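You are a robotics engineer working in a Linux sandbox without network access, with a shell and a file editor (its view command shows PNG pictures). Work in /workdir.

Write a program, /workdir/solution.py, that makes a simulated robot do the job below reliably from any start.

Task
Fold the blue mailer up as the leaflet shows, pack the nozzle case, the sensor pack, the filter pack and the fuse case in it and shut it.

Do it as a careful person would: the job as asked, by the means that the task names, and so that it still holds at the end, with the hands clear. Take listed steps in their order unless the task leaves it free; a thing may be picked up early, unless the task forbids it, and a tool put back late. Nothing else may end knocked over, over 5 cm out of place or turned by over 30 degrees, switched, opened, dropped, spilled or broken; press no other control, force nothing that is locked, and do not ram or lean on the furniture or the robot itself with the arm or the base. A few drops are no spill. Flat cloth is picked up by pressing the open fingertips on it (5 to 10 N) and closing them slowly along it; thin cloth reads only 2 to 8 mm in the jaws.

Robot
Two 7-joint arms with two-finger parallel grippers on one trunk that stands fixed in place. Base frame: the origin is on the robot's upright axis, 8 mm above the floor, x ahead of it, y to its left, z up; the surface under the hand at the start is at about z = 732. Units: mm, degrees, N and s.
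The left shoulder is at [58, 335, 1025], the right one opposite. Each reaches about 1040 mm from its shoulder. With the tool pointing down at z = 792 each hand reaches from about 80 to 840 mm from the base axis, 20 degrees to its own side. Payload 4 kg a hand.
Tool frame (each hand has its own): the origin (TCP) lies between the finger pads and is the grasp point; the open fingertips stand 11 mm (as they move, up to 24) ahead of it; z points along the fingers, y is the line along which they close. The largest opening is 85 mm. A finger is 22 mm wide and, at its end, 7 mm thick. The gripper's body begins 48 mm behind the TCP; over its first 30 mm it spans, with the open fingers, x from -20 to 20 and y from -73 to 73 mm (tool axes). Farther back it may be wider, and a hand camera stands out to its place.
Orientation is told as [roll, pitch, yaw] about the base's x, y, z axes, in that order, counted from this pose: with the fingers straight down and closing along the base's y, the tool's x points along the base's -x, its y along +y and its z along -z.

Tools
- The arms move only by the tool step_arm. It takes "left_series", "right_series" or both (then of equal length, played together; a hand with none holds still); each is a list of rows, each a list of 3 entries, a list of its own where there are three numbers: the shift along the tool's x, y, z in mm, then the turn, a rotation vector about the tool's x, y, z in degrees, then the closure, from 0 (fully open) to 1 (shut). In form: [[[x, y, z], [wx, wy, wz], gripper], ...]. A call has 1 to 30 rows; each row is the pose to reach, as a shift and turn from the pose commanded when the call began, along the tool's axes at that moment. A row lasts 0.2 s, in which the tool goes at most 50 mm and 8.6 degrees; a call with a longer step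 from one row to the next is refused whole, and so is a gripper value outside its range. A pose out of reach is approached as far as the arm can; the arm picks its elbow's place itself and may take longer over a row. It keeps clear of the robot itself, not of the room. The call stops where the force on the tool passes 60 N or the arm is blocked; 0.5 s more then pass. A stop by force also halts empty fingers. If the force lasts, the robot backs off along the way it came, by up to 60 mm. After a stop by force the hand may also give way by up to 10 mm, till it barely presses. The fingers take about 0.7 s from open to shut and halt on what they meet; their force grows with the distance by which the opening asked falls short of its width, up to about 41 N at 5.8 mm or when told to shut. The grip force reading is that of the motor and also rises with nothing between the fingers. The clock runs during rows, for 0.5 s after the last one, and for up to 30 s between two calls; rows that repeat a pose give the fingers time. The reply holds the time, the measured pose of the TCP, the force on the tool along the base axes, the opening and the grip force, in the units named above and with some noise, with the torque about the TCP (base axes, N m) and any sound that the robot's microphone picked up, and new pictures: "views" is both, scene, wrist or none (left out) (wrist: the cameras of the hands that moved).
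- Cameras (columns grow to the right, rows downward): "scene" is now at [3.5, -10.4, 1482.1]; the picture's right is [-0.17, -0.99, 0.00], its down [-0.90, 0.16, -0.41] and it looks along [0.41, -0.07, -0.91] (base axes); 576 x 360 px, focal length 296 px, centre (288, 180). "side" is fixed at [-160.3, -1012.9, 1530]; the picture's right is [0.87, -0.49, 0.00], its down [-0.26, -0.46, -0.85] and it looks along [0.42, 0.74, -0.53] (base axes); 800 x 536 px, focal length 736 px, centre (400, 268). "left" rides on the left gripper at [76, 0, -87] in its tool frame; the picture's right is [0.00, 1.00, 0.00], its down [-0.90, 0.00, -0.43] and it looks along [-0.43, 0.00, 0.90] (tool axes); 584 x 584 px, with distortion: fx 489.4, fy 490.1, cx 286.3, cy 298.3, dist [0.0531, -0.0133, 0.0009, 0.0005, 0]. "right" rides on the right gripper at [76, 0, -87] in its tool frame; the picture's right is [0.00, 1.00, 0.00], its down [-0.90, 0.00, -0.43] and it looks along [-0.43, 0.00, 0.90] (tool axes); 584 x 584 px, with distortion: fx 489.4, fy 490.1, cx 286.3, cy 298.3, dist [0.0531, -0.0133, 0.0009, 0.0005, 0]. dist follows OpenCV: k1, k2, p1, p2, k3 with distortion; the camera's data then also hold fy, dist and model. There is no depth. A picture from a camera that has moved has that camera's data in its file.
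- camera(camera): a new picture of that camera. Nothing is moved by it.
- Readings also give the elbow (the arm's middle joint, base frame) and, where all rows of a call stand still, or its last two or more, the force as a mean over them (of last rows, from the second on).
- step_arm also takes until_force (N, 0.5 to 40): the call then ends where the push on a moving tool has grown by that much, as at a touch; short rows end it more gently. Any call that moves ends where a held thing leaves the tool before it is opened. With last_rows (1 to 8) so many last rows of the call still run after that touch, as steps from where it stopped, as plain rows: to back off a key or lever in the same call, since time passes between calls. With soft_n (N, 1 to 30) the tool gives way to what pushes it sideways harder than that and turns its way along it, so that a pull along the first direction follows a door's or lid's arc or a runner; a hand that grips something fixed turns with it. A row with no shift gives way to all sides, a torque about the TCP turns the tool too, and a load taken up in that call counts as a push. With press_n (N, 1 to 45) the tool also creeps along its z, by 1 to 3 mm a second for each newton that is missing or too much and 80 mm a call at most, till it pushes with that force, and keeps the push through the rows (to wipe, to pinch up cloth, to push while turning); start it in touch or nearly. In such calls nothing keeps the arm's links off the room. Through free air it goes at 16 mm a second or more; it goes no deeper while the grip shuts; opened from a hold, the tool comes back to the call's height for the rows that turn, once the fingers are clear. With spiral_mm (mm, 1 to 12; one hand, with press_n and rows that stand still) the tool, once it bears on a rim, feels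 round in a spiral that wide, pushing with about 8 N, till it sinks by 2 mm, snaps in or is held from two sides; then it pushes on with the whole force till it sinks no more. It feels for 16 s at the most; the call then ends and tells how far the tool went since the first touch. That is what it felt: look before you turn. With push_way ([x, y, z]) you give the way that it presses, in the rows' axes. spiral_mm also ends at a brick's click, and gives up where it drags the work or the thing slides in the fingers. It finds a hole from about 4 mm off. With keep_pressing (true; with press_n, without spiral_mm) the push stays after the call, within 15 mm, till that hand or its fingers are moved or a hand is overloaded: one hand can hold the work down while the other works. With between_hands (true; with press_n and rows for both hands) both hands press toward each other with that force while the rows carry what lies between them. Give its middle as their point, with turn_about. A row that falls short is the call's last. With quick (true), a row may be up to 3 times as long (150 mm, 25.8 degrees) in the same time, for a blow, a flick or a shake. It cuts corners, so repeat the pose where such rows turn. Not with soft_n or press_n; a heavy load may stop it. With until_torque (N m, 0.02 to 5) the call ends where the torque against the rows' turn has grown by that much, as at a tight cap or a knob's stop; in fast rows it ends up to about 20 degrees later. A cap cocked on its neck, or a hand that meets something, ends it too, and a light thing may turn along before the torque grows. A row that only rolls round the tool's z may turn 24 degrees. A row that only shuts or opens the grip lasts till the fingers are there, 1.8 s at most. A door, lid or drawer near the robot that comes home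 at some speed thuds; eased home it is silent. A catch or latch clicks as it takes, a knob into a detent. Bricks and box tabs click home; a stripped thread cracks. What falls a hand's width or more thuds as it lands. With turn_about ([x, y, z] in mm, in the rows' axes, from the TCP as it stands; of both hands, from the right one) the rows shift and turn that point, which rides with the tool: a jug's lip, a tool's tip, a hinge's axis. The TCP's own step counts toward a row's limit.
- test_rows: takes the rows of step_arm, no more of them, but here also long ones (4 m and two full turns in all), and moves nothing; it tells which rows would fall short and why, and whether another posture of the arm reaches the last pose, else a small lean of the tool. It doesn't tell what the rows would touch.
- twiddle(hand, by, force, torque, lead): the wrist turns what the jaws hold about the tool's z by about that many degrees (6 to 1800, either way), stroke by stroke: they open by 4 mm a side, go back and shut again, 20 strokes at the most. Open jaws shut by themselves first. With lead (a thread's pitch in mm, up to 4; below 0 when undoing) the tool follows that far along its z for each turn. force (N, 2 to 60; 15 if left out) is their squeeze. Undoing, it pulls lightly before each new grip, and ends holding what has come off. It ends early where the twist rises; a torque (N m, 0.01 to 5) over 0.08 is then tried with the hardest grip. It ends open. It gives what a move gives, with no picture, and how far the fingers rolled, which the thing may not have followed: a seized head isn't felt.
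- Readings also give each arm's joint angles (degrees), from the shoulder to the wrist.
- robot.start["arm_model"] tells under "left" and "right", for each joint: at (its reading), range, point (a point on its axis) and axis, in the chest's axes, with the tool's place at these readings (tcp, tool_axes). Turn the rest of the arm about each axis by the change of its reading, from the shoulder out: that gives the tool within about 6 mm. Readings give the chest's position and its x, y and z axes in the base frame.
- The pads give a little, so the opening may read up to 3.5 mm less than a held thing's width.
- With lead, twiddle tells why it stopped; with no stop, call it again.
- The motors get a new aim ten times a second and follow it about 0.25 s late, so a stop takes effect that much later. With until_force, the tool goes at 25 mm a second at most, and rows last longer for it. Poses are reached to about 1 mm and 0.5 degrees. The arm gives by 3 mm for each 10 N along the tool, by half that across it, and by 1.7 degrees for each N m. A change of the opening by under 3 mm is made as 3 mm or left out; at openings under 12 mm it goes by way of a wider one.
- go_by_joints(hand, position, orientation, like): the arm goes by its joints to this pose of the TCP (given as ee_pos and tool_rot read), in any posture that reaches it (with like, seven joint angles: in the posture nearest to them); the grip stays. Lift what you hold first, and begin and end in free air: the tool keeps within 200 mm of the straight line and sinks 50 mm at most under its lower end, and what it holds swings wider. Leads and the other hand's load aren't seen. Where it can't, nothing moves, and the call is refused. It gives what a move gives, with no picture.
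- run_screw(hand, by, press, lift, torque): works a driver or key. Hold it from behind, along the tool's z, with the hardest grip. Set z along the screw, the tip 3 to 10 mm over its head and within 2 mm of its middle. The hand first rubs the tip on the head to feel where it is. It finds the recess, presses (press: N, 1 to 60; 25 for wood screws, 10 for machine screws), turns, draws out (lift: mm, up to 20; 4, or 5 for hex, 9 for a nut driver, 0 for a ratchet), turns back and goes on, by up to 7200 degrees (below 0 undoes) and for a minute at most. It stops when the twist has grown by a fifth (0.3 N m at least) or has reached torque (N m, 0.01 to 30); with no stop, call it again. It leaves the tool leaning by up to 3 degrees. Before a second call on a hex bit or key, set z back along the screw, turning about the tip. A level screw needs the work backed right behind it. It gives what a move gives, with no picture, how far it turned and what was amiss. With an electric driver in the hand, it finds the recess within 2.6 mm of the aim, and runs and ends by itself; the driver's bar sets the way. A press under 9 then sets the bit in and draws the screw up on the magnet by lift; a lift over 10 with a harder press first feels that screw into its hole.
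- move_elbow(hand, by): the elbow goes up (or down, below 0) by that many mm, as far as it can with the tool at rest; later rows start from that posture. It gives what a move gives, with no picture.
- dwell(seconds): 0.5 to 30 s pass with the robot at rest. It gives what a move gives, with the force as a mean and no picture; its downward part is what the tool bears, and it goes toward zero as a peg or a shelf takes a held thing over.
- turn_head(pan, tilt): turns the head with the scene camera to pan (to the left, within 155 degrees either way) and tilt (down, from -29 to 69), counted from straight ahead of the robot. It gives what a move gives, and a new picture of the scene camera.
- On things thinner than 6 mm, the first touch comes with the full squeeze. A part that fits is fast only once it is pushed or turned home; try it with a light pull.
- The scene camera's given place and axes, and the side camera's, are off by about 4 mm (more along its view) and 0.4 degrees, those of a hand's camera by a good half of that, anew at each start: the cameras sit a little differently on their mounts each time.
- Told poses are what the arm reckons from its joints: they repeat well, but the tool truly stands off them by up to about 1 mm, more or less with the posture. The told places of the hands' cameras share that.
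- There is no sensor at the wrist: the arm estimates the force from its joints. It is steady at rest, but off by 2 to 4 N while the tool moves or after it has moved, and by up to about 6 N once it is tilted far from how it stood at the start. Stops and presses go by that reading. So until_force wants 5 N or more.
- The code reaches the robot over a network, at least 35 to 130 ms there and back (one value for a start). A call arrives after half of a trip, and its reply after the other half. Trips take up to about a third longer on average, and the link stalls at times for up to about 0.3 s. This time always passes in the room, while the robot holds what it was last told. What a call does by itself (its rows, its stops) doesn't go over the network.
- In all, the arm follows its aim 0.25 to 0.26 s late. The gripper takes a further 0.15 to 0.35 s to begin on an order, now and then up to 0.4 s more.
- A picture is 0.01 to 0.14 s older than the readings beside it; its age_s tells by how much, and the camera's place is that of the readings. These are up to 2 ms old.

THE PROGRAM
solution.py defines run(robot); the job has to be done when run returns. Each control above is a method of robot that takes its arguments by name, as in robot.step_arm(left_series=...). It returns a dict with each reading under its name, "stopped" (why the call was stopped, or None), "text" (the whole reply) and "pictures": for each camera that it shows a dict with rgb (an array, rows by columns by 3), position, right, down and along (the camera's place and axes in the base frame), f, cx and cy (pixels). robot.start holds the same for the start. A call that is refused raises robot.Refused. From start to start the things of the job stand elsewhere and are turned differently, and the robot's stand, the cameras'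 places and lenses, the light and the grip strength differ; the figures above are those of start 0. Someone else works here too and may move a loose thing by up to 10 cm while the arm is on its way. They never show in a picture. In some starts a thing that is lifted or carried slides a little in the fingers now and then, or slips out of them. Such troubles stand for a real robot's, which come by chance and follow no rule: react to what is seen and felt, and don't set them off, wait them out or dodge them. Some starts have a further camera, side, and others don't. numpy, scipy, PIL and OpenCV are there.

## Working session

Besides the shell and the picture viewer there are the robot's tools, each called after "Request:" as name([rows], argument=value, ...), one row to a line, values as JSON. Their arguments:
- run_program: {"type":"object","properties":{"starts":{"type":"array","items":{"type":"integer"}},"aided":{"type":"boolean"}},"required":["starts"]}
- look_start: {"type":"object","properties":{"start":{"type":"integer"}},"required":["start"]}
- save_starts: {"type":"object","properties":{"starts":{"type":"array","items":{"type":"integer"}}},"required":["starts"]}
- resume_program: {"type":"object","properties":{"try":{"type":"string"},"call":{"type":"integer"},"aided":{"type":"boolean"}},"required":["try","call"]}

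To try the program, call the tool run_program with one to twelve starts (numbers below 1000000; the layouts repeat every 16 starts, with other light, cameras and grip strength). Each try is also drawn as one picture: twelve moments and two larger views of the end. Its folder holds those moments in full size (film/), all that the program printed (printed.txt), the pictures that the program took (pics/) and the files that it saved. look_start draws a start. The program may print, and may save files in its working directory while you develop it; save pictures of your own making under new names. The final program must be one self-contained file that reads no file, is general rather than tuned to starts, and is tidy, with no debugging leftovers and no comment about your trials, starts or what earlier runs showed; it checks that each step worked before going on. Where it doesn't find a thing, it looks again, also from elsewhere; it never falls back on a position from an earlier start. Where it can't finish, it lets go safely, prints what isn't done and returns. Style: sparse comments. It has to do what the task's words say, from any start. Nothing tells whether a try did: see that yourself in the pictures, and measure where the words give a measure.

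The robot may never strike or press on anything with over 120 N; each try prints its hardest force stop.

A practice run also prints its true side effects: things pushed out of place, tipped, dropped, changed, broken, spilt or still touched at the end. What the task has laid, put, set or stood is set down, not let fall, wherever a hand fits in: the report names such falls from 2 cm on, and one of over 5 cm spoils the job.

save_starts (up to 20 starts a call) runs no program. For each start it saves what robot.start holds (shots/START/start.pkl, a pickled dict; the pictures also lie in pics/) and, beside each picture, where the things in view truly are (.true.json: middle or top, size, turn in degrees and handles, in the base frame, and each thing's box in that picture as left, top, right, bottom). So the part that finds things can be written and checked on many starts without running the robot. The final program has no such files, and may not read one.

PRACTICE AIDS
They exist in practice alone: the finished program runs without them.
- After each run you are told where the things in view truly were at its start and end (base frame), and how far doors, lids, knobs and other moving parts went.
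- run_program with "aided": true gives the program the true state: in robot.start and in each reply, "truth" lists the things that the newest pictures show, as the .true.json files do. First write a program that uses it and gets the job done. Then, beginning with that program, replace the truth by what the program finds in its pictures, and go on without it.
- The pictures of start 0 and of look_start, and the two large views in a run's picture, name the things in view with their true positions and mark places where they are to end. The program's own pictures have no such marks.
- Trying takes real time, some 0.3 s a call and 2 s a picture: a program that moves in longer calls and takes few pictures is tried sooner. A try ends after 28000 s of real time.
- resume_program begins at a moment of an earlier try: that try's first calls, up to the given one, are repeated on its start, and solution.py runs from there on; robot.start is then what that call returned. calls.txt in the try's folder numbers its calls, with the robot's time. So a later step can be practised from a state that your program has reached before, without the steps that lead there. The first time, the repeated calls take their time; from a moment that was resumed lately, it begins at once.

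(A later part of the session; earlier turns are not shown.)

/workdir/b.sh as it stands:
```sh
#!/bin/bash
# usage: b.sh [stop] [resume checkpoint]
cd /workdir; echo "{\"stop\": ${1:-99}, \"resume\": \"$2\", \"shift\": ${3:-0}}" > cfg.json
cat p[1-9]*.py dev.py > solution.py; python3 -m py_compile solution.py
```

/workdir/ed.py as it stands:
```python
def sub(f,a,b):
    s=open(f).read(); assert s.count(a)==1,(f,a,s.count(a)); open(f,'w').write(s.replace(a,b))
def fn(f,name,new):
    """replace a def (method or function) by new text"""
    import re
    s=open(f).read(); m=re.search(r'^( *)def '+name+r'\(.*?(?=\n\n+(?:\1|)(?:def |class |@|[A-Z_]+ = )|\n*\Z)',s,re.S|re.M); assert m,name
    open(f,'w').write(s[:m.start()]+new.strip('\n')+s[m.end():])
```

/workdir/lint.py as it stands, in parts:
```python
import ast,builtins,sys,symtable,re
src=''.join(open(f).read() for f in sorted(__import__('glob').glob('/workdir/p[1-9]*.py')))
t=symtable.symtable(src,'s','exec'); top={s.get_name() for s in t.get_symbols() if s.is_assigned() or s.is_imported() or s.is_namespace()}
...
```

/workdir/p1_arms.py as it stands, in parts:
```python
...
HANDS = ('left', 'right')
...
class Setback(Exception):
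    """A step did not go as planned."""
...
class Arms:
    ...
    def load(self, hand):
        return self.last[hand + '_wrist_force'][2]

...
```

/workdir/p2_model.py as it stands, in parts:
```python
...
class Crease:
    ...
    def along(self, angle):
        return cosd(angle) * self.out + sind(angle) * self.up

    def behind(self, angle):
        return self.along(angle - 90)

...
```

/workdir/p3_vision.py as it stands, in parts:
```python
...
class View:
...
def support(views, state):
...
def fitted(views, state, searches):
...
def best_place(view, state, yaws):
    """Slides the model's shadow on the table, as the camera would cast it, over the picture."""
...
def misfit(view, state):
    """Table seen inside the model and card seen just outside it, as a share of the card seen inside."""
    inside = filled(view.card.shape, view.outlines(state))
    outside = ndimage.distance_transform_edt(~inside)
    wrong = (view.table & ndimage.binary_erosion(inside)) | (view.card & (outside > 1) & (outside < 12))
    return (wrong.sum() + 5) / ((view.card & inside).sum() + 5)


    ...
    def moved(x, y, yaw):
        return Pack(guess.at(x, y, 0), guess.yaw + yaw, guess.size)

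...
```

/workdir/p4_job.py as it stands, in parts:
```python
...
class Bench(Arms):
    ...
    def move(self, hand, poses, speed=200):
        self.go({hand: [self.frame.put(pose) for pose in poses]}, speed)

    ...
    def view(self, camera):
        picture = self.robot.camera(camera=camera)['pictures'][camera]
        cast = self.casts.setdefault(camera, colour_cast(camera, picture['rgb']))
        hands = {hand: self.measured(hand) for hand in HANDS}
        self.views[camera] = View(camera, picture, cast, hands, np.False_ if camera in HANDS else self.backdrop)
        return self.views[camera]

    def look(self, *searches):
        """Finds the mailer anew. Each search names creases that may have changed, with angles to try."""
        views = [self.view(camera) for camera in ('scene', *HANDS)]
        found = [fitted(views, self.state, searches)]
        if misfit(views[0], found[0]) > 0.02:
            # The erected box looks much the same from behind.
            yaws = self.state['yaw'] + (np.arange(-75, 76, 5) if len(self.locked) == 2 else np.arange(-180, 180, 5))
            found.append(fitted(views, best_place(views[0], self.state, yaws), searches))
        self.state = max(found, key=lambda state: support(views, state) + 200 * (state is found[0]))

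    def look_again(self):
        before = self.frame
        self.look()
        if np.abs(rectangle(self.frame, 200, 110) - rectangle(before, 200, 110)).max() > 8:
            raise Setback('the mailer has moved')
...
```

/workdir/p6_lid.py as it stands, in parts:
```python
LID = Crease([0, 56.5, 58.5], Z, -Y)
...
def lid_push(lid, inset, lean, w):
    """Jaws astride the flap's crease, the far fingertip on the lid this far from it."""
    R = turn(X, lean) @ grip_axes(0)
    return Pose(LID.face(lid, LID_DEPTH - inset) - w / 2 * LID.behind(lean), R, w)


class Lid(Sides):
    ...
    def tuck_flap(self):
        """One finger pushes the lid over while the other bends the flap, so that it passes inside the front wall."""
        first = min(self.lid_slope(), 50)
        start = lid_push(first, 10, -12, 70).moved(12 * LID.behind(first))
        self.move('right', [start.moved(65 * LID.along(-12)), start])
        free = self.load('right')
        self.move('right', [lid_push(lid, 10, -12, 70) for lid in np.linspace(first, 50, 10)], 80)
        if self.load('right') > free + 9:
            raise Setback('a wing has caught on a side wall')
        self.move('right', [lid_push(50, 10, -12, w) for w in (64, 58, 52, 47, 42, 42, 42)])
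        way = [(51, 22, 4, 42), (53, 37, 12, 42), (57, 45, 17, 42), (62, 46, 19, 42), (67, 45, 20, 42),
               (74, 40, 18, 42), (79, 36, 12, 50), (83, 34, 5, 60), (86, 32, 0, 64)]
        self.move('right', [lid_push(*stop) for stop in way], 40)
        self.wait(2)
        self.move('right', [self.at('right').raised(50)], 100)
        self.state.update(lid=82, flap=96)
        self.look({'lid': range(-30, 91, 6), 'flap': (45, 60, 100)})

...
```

```bash
cd /workdir && cat > /tmp/e.py <<'EOF'
import sys; sys.path.insert(0,'/workdir')
from ed import *
fn('p4_job.py','look','''
    def look(self, *searches):
        """Finds the mailer anew. Each search names creases that may have changed, with angles to try."""
        views = [self.view(camera) for camera in ('scene', *HANDS)]
        found = [fitted(views, self.state, searches)]
        # The erected box looks much the same from behind.
        yaws = self.state['yaw'] + (np.arange(-75, 76, 5) if len(self.locked) == 2 else np.arange(-180, 180, 5))
        reshaped = [{**self.state, name: angle}
                    for choices in searches for name, angles in choices.items() for angle in angles[::4]]
        for limit, guesses in ((0.02, [self.state]), (0.1, reshaped)):
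            if min(misfit(views[0], state) for state in found) > limit:
                found += [fitted(views, best_place(views[0], guess, yaws), searches) for guess in guesses]
        self.state = max(found, key=lambda state: support(views, state) + 200 * (state is found[0]))
''')
sub('p6_lid.py','''        self.move('right', [start.moved(65 * LID.along(-12)), start])
        free = self.load('right')
        self.move('right', [lid_push(lid, 10, -12, 70) for lid in np.linspace(first, 50, 10)], 80)
        if self.load('right') > free + 9:
            raise''','''        way_in = [start.moved(65 * LID.along(-12)), start]
        swing = [lid_push(lid, 10, -12, 70) for lid in np.linspace(first, 50, 10)]
        self.move('right', way_in)
        free = self.load('right')
        self.move('right', swing, 80)
        if self.load('right') > free + 9:
            self.move('right', (way_in + swing)[::-1], 80)
            raise''')
EOF
python3 /tmp/e.py && python3 lint.py | grep -v "unused local"; ./b.sh 99 runs/086_start107/cp1.pkl; cut -c1-260 runs/087_start107/log.txt | head -60
```

```text
unused globals set()
undefined self. set()
unused attrs set()
long 0 lines 1607
34 t759 stand_by:2 |l -159.8,-9.9,229.5 w85.0 F-1,1,1 |r 160.7,-10.0,228.9 w85.0 F-1,1,1 M1,4 y1 Li=88 Lw=99 Lo=90 Lt=92 Rfe=90 Ri=87 Rw=77 Ro=90 Rt=93 flap=40
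  joints 9,17,-12,102,-4,59,-98 3,18,-20,102,-2,58,-100
  LOOK 37 449.9,-0.2,731.5 -89.5 err -0.2,0.1,0.1 0.5 mis 0.072,0.082,0.094 front=92/-0 back=88/-0 lid=-12/-13 flap=45/40 Lo=90/90 Lt=90/92 Li=90/88 Lfe=90/0 Lbe=90/0 Lw=98/99 Ro=90/90 Rt=90/93 Ri=90/87 Rfe=90/90 Rbe=90/0 Rw=98/77 0.8s
38 t760 stand_by:2 |l -160.9,-8.8,229.7 w85.0 F-2,1,2 |r 160.2,-11.5,229.5 w85.0 F-1,-0,1 M-0,0 y1 Li=88 Lw=99 Lo=90 Lt=92 lid=-13 Ri=87 Rw=77 Ro=90 Rt=93 flap=40
  joints 9,18,-12,101,-4,59,-98 3,18,-20,101,-2,59,-100
  LOOK 41 450.0,0.3,731.5 -89.4 err 0.3,0.0,0.1 0.4 mis 0.068,0.078,0.091 front=92/-0 back=89/-0 lid=-12/-13 flap=45/40 Lo=90/90 Lt=90/92 Li=90/88 Lfe=90/0 Lbe=90/0 Lw=101/99 Ro=90/90 Rt=90/93 Ri=90/87 Rfe=90/90 Rbe=90/0 Rw=87/77 0.8s
WING left True
42 t762 stand_by:2 |l -160.4,-8.6,229.8 w85.0 F-2,1,1 |r 159.5,-12.0,229.6 w85.0 F-1,-0,1 M0,0 y0 Li=88 Lw=99 Lo=90 Lt=92 lid=-13 Ri=87 Rw=77 Ro=90 Rt=93 flap=40
  joints 9,18,-12,101,-4,59,-98 3,18,-20,101,-2,59,-100
  LOOK 45 450.0,0.2,731.5 -89.4 err 0.2,0.0,0.1 0.4 mis 0.070,0.081,0.089 front=92/-0 back=89/-0 lid=-12/-13 flap=45/40 Lo=90/90 Lt=90/92 Li=90/88 Lfe=90/0 Lbe=90/0 Lw=101/99 Ro=90/90 Rt=90/93 Ri=90/87 Rfe=90/90 Rbe=90/0 Rw=81/77 0.6s
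WING right False
46 t764 approach:2 |l -103.4,-4.9,138.7 w60.1 F-1,2,-0 M0,0 y0 front=90 Lbe=90 Lfe=90 Li=88 Lw=99 Lo=90 Lt=92 lid=-13 Rw=77 flap=40
  LOOK 50 450.2,0.2,731.5 -89.5 err 0.2,-0.2,0.1 0.5 mis 0.069,0.057,0.092 front=92/90 back=89/-0 lid=-13/-13 flap=45/40 Lo=90/90 Lt=90/92 Li=90/88 Lfe=90/90 Lbe=90/90 Lw=101/99 Ro=90/90 Rt=90/93 Ri=90/87 Rfe=90/90 Rbe=90/0 Rw=81/77 0.5s
51 t766 press:2 |l -102.7,-5.6,63.0 w60.1 F-0,2,1 M0,-0 y0 back=89 front=90 Lbe=90 Lfe=90 Li=88 Lw=99 Lo=90 Lt=92 lid=-13 Rw=77
52 t768 press:6 |l -102.3,-3.8,56.6 w62.0 F-2,-2,25 M0,-0 y0 back=89 front=90 Lbe=90 Lfe=90 Li=88 Lw=99 Lo=90 Lt=92 lid=-13 Rw=77
53 t769 press:6 |l -101.9,-3.7,56.5 w62.0 F-3,-3,33 M0,-0 y0 back=89 front=90 Lbe=90 Lfe=90 Li=88 Lw=99 Lo=90 Lt=92 lid=-13 Rw=77
  LOOK 56 450.3,0.1,731.5 -89.6 err 0.1,-0.3,0.1 0.6 mis 0.075,0.020,0.093 front=92/90 back=89/89 lid=-12/-13 flap=45/40 Lo=90/90 Lt=90/92 Li=90/88 Lfe=90/90 Lbe=90/90 Lw=101/99 Ro=90/90 Rt=90/93 Ri=90/87 Rfe=90/90 Rbe=90/0 Rw=81/77 0.5s
57 t772 tuck_flap:4 |r 0.1,57.9,160.1 w70.4 F-2,0,-0 M0,-0 y1 front=90 Lbe=90 Lfe=90 Li=88 Lw=99 Lo=90 Lt=92 lid=-13 Rw=77 flap=40
    ~~ 58 blue mailer 450,0,733 -> 418,-5,733 tilt 0
    ~~ 58 nozzle case 454,58,743 -> 433,47,743 tilt 0
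    ~~ 58 sensor pack 452,-63,743 -> 408,-69,743 tilt 0
    ~~ 58 filter pack 473,-4,743 -> 435,-19,743 tilt 0
    ~~ 58 fuse case 431,-5,743 -> 393,-7,743 tilt 0
    >> 58 stopped in row 10 (left hand): the held thing left the tool; the commanded pose is now the measured one
59 t777 play:13 |r 0.4,-50.8,141.1 w73.9 F5,-1,22 M5,-32 y-14 front=90 Lbe=90 Lfe=90 Li=88 Lw=99 Lo=90 Lt=92 lid=28 Rw=77 flap=41
59 t777 tuck_flap:6 |r 0.4,-50.8,141.1 w73.9 F5,-1,22 M5,-32 y-14 front=90 Lbe=90 Lfe=90 Li=88 Lw=99 Lo=90 Lt=92 lid=28 Rw=77 flap=41
!! Setback: a wing has caught on a side wall
    ~~ 60 blue mailer 418,-5,733 -> 395,-7,733 tilt 0
    ~~ 60 nozzle case 433,47,743 -> 405,45,743 tilt 0
    ~~ 60 sensor pack 409,-69,743 -> 392,-72,743 tilt 0
    ~~ 60 filter pack 435,-19,743 -> 413,-19,743 tilt 0
    ~~ 60 fuse case 393,-7,743 -> 370,-12,743 tilt 0
60 t779 withdraw:10 |r -0.1,-40.9,226.8 w85.0 F-3,2,-1 M7,-55 y-8 back=91 front=90 Lbe=90 Lfe=90 Li=88 Lw=99 Lo=90 Lt=92 lid=4 flap=42
61 t782 withdraw:10 |l -128.3,-4.6,145.0 w60.5 F-1,1,1 M7,-55 y-8 back=91 Lbe=90 Lfe=90 Li=88 Lw=99 Lo=90 Lt=92 lid=4 Rw=77 flap=42
62 t784 stand_by:2 |l -160.0,-9.2,229.8 w85.0 F0,2,-0 |r 157.3,-8.2,227.6 w85.0 F-2,1,0 M7,-55 y-8 Lw=99 Lo=90 Lt=92 lid=4 Rbe=90 Ri=85 Rw=77 Ro=90 Rt=95 flap=42
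  joints 9,18,-12,101,-5,59,-98 4,20,-19,99,-2,60,-101
  LOOK 65 301.7,5.6,731.5 -97.8 err -0.2,94.2,0.1 -0.2 mis 0.173,0.195,0.216 front=92/90 back=76/91 lid=-29/4 flap=90/42 Lo=90/90 Lt=90/92 Li=90/88 Lfe=90/90 Lbe=90/90 Lw=101/99 Ro=90/90 Rt=90/95 Ri=90/85 Rfe=90/90 Rbe=90/90 Rw=81/77 1.2s
!! Setback: the mailer does not look as expected
66 t787 withdraw:10 |l -171.9,116.0,229.8 w85.0 F-0,2,-0 M-0,94 y-0 Lw=99 Lo=90 Lt=92 lid=4 Rbe=90 Ri=85 Rw=77 Ro=90 Rt=95 flap=42
67 t789 withdraw:10 |r 142.1,162.3,230.1 w85.0 F0,0,-1 M-0,94 y-0 Li=88 Lw=99 Lo=90 Lt=92 lid=4 Rbe=90 Rw=77 Ro=90 Rt=95 flap=42
    ~~ 68 blue mailer 395,-7,733 -> 381,36,733 tilt 0
    ~~ 68 nozzle case 405,45,743 -> 396,88,743 tilt 0
    ~~ 68 sensor pack 392,-72,743 -> 372,-28,743 tilt 0
    ~~ 68 filter pack 413,-19,743 -> 398,22,743 tilt 0
    ~~ 68 fuse case 370,-12,743 -> 356,33,743 tilt 0
68 t792 approach:2 |r -0.1,-55.5,97.7 w34.3 F-2,-1,0 M-41,74 y-5 front=90 Lw=99 lid=3 Rbe=90 Rfe=90 Ri=85 Rw=77 Ro=90 Rt=95 flap=50
  LOOK 72 295.1,10.8,731.5 -96.4 err -34.6,82.6,0.1 -6.6 mis 3.157,0.215,0.690 front=92/90 back=77/91 lid=-28/3 flap=90/50 Lo=90/90 Lt=90/92 Li=90/88 Lfe=90/90 Lbe=90/90 Lw=101/99 Ro=90/90 Rt=90/95 Ri=90/85 Rfe=90/90 Rbe=90/90 Rw=81/77 0.6s
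!! Setback: the mailer has moved
73 t794 withdraw:10 |l -163.7,127.4,230.0 w85.0 F-1,2,0 M-35,83 y-7 front=90 Lw=99 Lt=92 lid=3 Rfe=90 Ri=85 Rw=77 Ro=90 Rt=95 flap=50
74 t798 withdraw:10 |r 4.5,-48.1,206.7 w34.3 F-0,1,0 M-35,83 y-7 front=90 Li=88 Lw=99 Lo=90 Lt=92 lid=3 Rfe=90 Rw=77 Rt=95 flap=50
75 t800 stand_by:2 |l -160.4,56.6,229.6 w85.0 F-1,2,-2 |r 158.1,92.6,229.1 w84.7 F-0,-1,0 M-35,83 y-7 Li=88 Lw=99 Lo=90 Lt=92 lid=3 Ri=85 Rw=77 Ro=90 Rt=95 flap=50
  joints 10,9,-13,112,-7,56,-99 22,9,-0,112,-9,56,-98
  LOOK 78 314.5,48.3,731.5 -99.3 err 1.3,67.6,0.1 -3.7 mis 0.134,0.198,0.137 front=92/90 back=80/91 lid=-21/3 flap=86/50 Lo=90/90 Lt=90/92 Li=90/88 Lfe=90/90 Lbe=90/90 Lw=101/99 Ro=90/90 Rt=90/95 Ri=90/85 Rfe=90/90 Rbe=90/90 Rw=81/77 1.0s
79 t803 approach:2 |r 0.6,-55.7,97.0 w34.1 F-1,-0,1 M1,68 y-4 front=90 Lfe=90 Lw=99 Lt=92 lid=3 Rfe=90 Ri=85 Rw=77 Rt=95 flap=50
    >> ELBOW 79 right 163,-141,1387
  LOOK 83 319.5,49.8,731.5 -102.7 err -0.1,63.0,0.1 -0.3 mis 0.090,0.200,0.307 front=92/90 back=81/91 lid=-20/3 flap=84/50 Lo=90/90 Lt=90/92 Li=90/88 Lfe=90/90 Lbe=90/90 Lw=101/99 Ro=90/90 Rt=90/95 Ri=90/85 Rfe=90/90 Rbe=90/90 Rw=81/77 0.6s
!! Setback: the mailer has moved
84 t806 withdraw:10 |l -122.1,22.9,229.3 w85.0 F-1,1,0 M-0,63 y-0 front=90 Lfe=90 Lw=99 Lt=92 lid=3 Rfe=90 Ri=85 Rw=77 Rt=95 flap=50
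85 t808 withdraw:10 |r 6.9,-60.9,206.7 w34.1 F-1,1,-1 M-0,63 y-0 front=90 Lfe=90 Li=88 Lw=99 Lo=90 Lt=92 lid=3 Rw=77 Rt=95 flap=50
86 t810 stand_by:2 |l -154.8,16.3,229.2 w85.0 F-0,2,-0 |r 158.1,86.5,229.6 w85.0 F-3,-1,2 M-0,63 y-0 Lfe=90 Lw=99 Lt=92 lid=3 Rbe=90 Ri=85 Rw=77 Ro=90 Rt=95 flap=50
```

```bash
cd /workdir && cat > /tmp/e.py <<'EOF'
import sys; sys.path.insert(0,'/workdir')
from ed import *
sub('p6_lid.py','''        way_in = [start.moved(65 * LID.along(-12)), start]
        swing = [lid_push(lid, 10, -12, 70) for lid in np.linspace(first, 50, 10)]
        self.move('right', way_in)
        free = self.load('right')
        self.move('right', swing, 80)
        if self.load('right') > free + 9:
            self.move('right', (way_in + swing)[::-1], 80)
            raise Setback('a wing has caught on a side wall')
''','''        swing = [start.moved(65 * LID.along(-12)), start]
        swing += [lid_push(lid, 10, -12, 70) for lid in np.linspace(first, 50, 10)]
        self.move('right', swing[:2])
        free = self.load('right')
        for begin, end in ((2, 10), (10, 12)):
            self.move('right', swing[begin:end], 80)
            if self.load('right') > free + 9:
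                self.move('right', swing[:end][::-1], 80)
                raise Setback('a wing has caught on a side wall')
''')
EOF
python3 /tmp/e.py && python3 lint.py | grep -v "unused local"; ./b.sh 99 runs/086_start107/cp1.pkl; grep -h "tuck_flap" runs/07[4-9]*/log.txt | cut -c1-150 | head -40
```

```text
unused globals set()
undefined self. set()
unused attrs set()
long 0 lines 1608
456 t679 tuck_flap:4 |r -0.3,80.2,146.9 w70.4 F-1,-0,0 M-0,1 y1 front=90 Lbe=90 Lfe=90 Li=87 Lw=89 Lo=90 Lt=92 lid=-29 Rw=95 flap=51
457 t682 tuck_flap:6 |r 0.1,-53.1,131.3 w70.4 F0,2,0 M-0,1 y1 front=90 Lbe=90 Lfe=90 Li=87 Lw=89 Lo=90 Lt=92 lid=47 Rw=95 flap=51
458 t684 tuck_flap:9 |r -0.3,-39.4,127.8 w42.5 F-2,0,0 M-0,1 y1 front=90 Lbe=90 Lfe=90 Li=87 Lw=89 Lo=90 Lt=92 lid=48 Rw=95 flap=51
459 t688 tuck_flap:12 |r 0.4,-52.0,66.4 w64.8 F-1,3,1 M-0,1 y1 front=89 Lbe=90 Lfe=90 Li=87 Lw=89 Lo=90 Lt=92 lid=83 Rw=95 flap=96
461 t691 tuck_flap:14 |r -0.1,-52.8,115.6 w64.5 F1,-0,-1 M-0,1 y1 front=89 Lbe=90 Lfe=90 Li=87 Lw=89 Lo=90 Lt=92 lid=84 Rt=93 flap=95
444 t698 tuck_flap:4 |r 0.0,84.8,143.4 w70.5 F2,-0,-0 M-0,-0 y0 front=90 Lbe=90 Lfe=90 Li=88 Lw=94 Lo=90 Lt=91 lid=-31 Rw=95 flap=51
445 t701 tuck_flap:6 |r 0.1,-52.8,131.4 w70.7 F1,2,1 M-0,-0 y0 front=90 Lbe=90 Lfe=90 Li=88 Lw=94 Lo=90 Lt=91 lid=47 Rw=95 flap=51
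446 t703 tuck_flap:9 |r 0.1,-39.4,128.3 w42.4 F2,-2,0 M-0,-0 y0 front=90 Lbe=90 Lfe=90 Li=88 Lw=94 Lo=90 Lt=91 lid=47 Rw=95 flap=51
447 t706 tuck_flap:12 |r 0.3,-52.2,66.2 w64.8 F2,3,2 M-0,-0 y0 front=90 Lbe=90 Lfe=90 Li=88 Lw=94 Lo=90 Lt=91 lid=83 Rw=95 flap=96
449 t711 tuck_flap:14 |r -0.7,-52.6,114.1 w64.0 F2,0,-1 M-0,-0 y0 front=90 Lbe=90 Lfe=90 Li=88 Lw=94 Lo=90 Lt=91 lid=83 Rt=93 flap=96
482 t737 tuck_flap:4 |r 1.1,81.9,145.3 w70.5 F-2,1,2 M-0,1 y-0 front=90 Lbe=90 Lfe=90 Li=87 Lw=93 Lo=90 Lt=92 lid=-29 Rw=96 flap=51
483 t740 tuck_flap:6 |r 0.9,-53.9,132.2 w70.7 F-1,3,3 M-0,1 y-0 front=90 Lbe=90 Lfe=90 Li=87 Lw=93 Lo=90 Lt=92 lid=48 Rw=96 flap=51
484 t742 tuck_flap:9 |r 0.8,-39.8,128.9 w42.4 F-1,-1,3 M-0,1 y-0 front=90 Lbe=90 Lfe=90 Li=87 Lw=93 Lo=90 Lt=92 lid=48 Rw=96 flap=51
485 t746 tuck_flap:12 |r 0.7,-52.5,66.9 w64.5 F-3,3,5 M-0,1 y-0 front=90 Lbe=90 Lfe=90 Li=87 Lw=93 Lo=90 Lt=92 lid=83 Rw=96 flap=96
487 t750 tuck_flap:14 |r 0.8,-53.4,115.4 w64.0 F-1,1,1 M-0,1 y-0 front=90 Lbe=90 Lfe=90 Li=87 Lw=93 Lo=90 Lt=92 lid=84 Rt=93 flap=96
459 t710 tuck_flap:4 |r 0.0,82.6,146.6 w70.0 F-2,-0,-1 M-1,1 y-0 front=90 Lbe=90 Lfe=90 Li=88 Lw=96 Lo=90 Lt=92 lid=-29 Rw=97 flap=51
460 t713 tuck_flap:6 |r 0.2,-52.5,131.9 w70.4 F-2,3,2 M-1,1 y-0 front=90 Lbe=90 Lfe=90 Li=88 Lw=96 Lo=90 Lt=92 lid=47 Rw=97 flap=51
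461 t715 tuck_flap:9 |r -0.4,-38.5,128.6 w41.9 F-3,-1,1 M-1,1 y-0 front=90 Lbe=90 Lfe=90 Li=88 Lw=96 Lo=90 Lt=92 lid=47 Rw=97 flap=51
462 t719 tuck_flap:12 |r -0.4,-51.6,67.6 w64.4 F-1,1,4 M-1,1 y-0 front=89 Lbe=90 Lfe=90 Li=88 Lw=96 Lo=90 Lt=92 lid=82 Rw=97 flap=96
464 t723 tuck_flap:14 |r 0.2,-52.0,116.1 w63.5 F-0,-2,-1 M-1,1 y-0 back=91 front=89 Lbe=90 Lfe=90 Li=88 Lw=96 Lo=90 Lt=92 lid=83 flap=96
426 t668 tuck_flap:4 |r 0.5,82.7,143.3 w69.9 F-1,2,1 M-0,-1 y-0 front=90 Lbe=90 Lfe=90 Li=88 Lw=88 Lo=90 Lt=91 lid=-29 Rw=90 flap=52
427 t670 tuck_flap:6 |r 0.4,-53.2,129.3 w70.3 F-1,2,1 M-0,-1 y-0 front=90 Lbe=90 Lfe=90 Li=88 Lw=88 Lo=90 Lt=91 lid=48 Rw=90 flap=52
428 t672 tuck_flap:9 |r 0.2,-39.8,126.8 w42.4 F0,0,1 M-0,-1 y-0 front=90 Lbe=90 Lfe=90 Li=88 Lw=88 Lo=90 Lt=91 lid=48 Rw=90 flap=52
429 t676 tuck_flap:12 |r 0.3,-51.6,65.8 w65.1 F-2,3,3 M-0,-1 y-0 front=89 Lbe=90 Lfe=90 Li=88 Lw=89 Lo=90 Lt=91 lid=84 Rw=90 flap=96
431 t680 tuck_flap:14 |r 0.7,-53.1,113.8 w64.9 F-1,1,-0 M-0,-1 y-0 front=89 Lbe=90 Lfe=90 Li=88 Lw=89 Lo=90 Lt=91 lid=84 Rt=93 flap=95
436 t659 tuck_flap:4 |r 0.2,84.0,143.8 w69.1 F0,0,-1 M-0,1 y-1 front=90 Lbe=90 Lfe=90 Li=94 Lw=92 Lo=90 Lt=85 lid=-29 Rw=96 flap=51
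437 t662 tuck_flap:6 |r 0.2,-51.1,129.7 w70.1 F-0,3,1 M-0,1 y-1 front=90 Lbe=90 Lfe=90 Li=94 Lw=92 Lo=90 Lt=85 lid=48 Rw=96 flap=51
438 t664 tuck_flap:9 |r 0.3,-37.7,127.3 w42.5 F-0,1,0 M-0,1 y-1 front=90 Lbe=90 Lfe=90 Li=94 Lw=92 Lo=90 Lt=85 lid=48 Rw=96 flap=51
439 t668 tuck_flap:12 |r 0.5,-50.2,65.1 w64.8 F1,1,4 M-0,1 y-1 front=89 Lbe=90 Lfe=90 Li=94 Lw=92 Lo=90 Lt=85 lid=84 Rw=96 flap=95
441 t672 tuck_flap:14 |r 0.8,-50.8,114.1 w63.9 F2,0,-2 M-0,1 y-1 front=89 Lbe=90 Lfe=90 Li=94 Lw=92 Lo=90 Lt=85 lid=85 Rt=93 flap=95
479 t725 tuck_flap:4 |r -0.6,81.4,147.0 w70.0 F-1,-1,1 M-1,-1 y1 front=90 Lbe=90 Lfe=90 Li=87 Lw=92 Lo=90 Lt=92 lid=-30 Rw=92 flap=51
480 t728 tuck_flap:6 |r -0.5,-52.9,130.9 w70.4 F-1,0,2 M-1,-1 y1 front=90 Lbe=90 Lfe=90 Li=87 Lw=92 Lo=90 Lt=92 lid=47 Rw=92 flap=51
481 t730 tuck_flap:9 |r -0.1,-39.2,128.7 w42.4 F1,-3,2 M-1,-1 y1 front=90 Lbe=90 Lfe=90 Li=87 Lw=92 Lo=90 Lt=92 lid=47 Rw=92 flap=51
482 t734 tuck_flap:12 |r -0.2,-51.2,67.0 w64.4 F-1,0,4 M-1,-1 y1 front=89 Lbe=90 Lfe=90 Li=87 Lw=92 Lo=90 Lt=92 lid=83 Rw=92 flap=96
484 t738 tuck_flap:14 |r 0.0,-52.0,114.8 w64.0 F-1,-1,1 M-1,-1 y1 front=89 Lbe=90 Lfe=90 Li=87 Lw=92 Lo=90 Lt=92 lid=83 Rt=92 flap=96
603 t965 tuck_flap:4 |r -0.5,81.1,147.9 w70.4 F0,0,-0 M-0,-0 y-1 front=90 Lbe=90 Lfe=90 Li=88 Lw=93 Lo=90 Lt=91 lid=-28 Rw=93 flap=51
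604 t968 tuck_flap:6 |r -0.9,-52.8,132.0 w70.8 F0,2,2 M-0,-0 y-1 front=90 Lbe=90 Lfe=90 Li=88 Lw=93 Lo=90 Lt=91 lid=47 Rw=93 flap=51
605 t970 tuck_flap:9 |r -1.1,-39.4,128.5 w42.4 F-0,1,2 M-0,-0 y-1 front=90 Lbe=90 Lfe=90 Li=88 Lw=93 Lo=90 Lt=91 lid=48 Rw=93 flap=51
606 t974 tuck_flap:12 |r -1.2,-51.4,67.2 w64.0 F-0,2,5 M-0,-0 y-1 front=90 Lbe=90 Lfe=91 Li=88 Lw=93 Lo=90 Lt=91 lid=83 Rw=93 flap=96
608 t978 tuck_flap:14 |r -1.1,-53.4,116.2 w64.0 F-0,2,0 M-0,-0 y-1 back=91 front=90 Lbe=90 Lfe=91 Li=88 Lw=93 Lo=90 Lt=91 lid=83 flap=96
```

Request:
resume_program(try="081_start107", call=491, aided=true)

```text
start 107: the program ran to its end; ended at 940 s after 156 calls; force stops 0; side effects: none; picture: runs/088_start107/film.png
truly, at the start (base frame, mm): blue mailer middle [450.0, -12.0, 733.0], turned -85.0 degrees; nozzle case middle [554.0, 310.0, 740.0], turned 117.0 degrees; blue mailer inside top [454.0, -12.0, 735.0], turned -85.0 degrees; sensor pack middle [669.0, 152.0, 740.0], turned 82.0 degrees; filter pack middle [373.0, -278.0, 740.0], turned 125.0 degrees; fuse case middle [466.0, -384.0, 740.0], turned 49.0 degrees; blue mailer right inner wall middle [466.0, -202.0, 733.0], turned to 0.0 degrees (shut 90.0, open 0.0); blue mailer right wall top middle [464.0, -171.0, 733.0], turned to 0.0 degrees (shut 90.0, open 0.0); blue mailer right outer wall middle [461.0, -139.0, 733.0], turned to -0.0 degrees (shut 90.0, open 0.0); blue mailer right back ear middle [544.0, -124.0, 733.0], turned to 0.0 degrees (shut 90.0, open 0.0); blue mailer right front ear middle [377.0, -139.0, 733.0], turned to -0.0 degrees (shut 90.0, open 0.0); blue mailer left inner wall middle [433.0, 177.0, 733.0], turned to 0.0 degrees (shut 90.0, open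 0.0); blue mailer left wall top middle [436.0, 146.0, 733.0], turned to 0.0 degrees (shut 90.0, open 0.0); blue mailer left back ear middle [522.0, 114.0, 733.0], turned to 0.0 degrees (shut 90.0, open 0.0); blue mailer right lid wing middle [628.0, -105.0, 733.0], turned to 0.0 degrees (shut 90.0, open 0.0); blue mailer left outer wall middle [438.0, 114.0, 733.0], turned to -0.0 degrees (shut 90.0, open 0.0)
truly, at the end (base frame, mm): blue mailer middle [442.0, -16.0, 733.0], turned -103.0 degrees; nozzle case middle [457.0, 37.0, 743.0], turned -20.0 degrees; filter pack middle [451.0, -29.0, 743.0], turned -110.0 degrees; fuse case middle [412.0, -15.0, 743.0], turned -111.0 degrees; blue mailer left wall top middle [464.0, 77.0, 790.0], turned to 91.4 degrees (shut 90.0, open 0.0); blue mailer right wall top middle [420.0, -108.0, 790.0], turned to 93.7 degrees (shut 90.0, open 0.0); blue mailer left lid wing middle [460.0, 66.0, 775.0], turned to 98.5 degrees (shut 90.0, open 0.0); blue mailer right lid wing middle [422.0, -98.0, 775.0], turned to 96.5 degrees (shut 90.0, open 0.0); blue mailer left outer wall middle [464.0, 80.0, 762.0], turned to 89.5 degrees (shut 90.0, open 0.0); blue mailer left inner wall middle [463.0, 73.0, 762.0], turned to 87.9 degrees (shut 90.0, open 0.0); blue mailer right outer wall middle [420.0, -112.0, 762.0], turned to 89.5 degrees (shut 90.0, open 0.0); blue mailer right inner wall middle [421.0, -105.0, 762.0], turned to 85.6 degrees (shut 90.0, open 0.0); blue mailer right front ear middle [389.0, -101.0, 761.0], turned to 89.5 degrees (shut 90.0, open 0.0); blue mailer lid middle [444.0, -16.0, 796.0], turned to 84.6 degrees (shut 90.0, open 0.0); blue mailer tuck flap middle [391.0, -4.0, 776.0], turned to 94.0 degrees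 (shut 90.0, open 0.0); blue mailer front wall middle [387.0, -3.0, 761.0], turned to 89.5 degrees (shut 90.0, open 0.0)
truly, parts that move: blue mailer right inner wall turns from 90 (shut) to 0 (open) degrees: 0 at the start, 0 to 86.6 on the way, 85.6 at the end; blue mailer right wall top turns from 90 (shut) to 0 (open) degrees: 0 at the start, 0 to 94.9 on the way, 93.7 at the end; blue mailer right outer wall turns from 90 (shut) to 0 (open) degrees: -0 at the start, -0 to 89.6 on the way, 89.5 at the end; blue mailer right back ear turns from 90 (shut) to 0 (open) degrees: 0 at the start, 0 to 89.5 on the way, 89.5 at the end; blue mailer right front ear turns from 90 (shut) to 0 (open) degrees: -0 at the start, -0 to 89.5 on the way, 89.5 at the end; blue mailer left inner wall turns from 90 (shut) to 0 (open) degrees: 0 at the start, 0 to 87.9 on the way, 87.9 at the end; blue mailer left wall top turns from 90 (shut) to 0 (open) degrees: 0 at the start, 0 to 91.6 on the way, 91.4 at the end; blue mailer left back ear turns from 90 (shut) to 0 (open) degrees: 0 at the start, 0 to 90 on the way, 90 at the end
Setback: a wing has caught on a side wall
Setback: the fingers have missed the lid
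True
```

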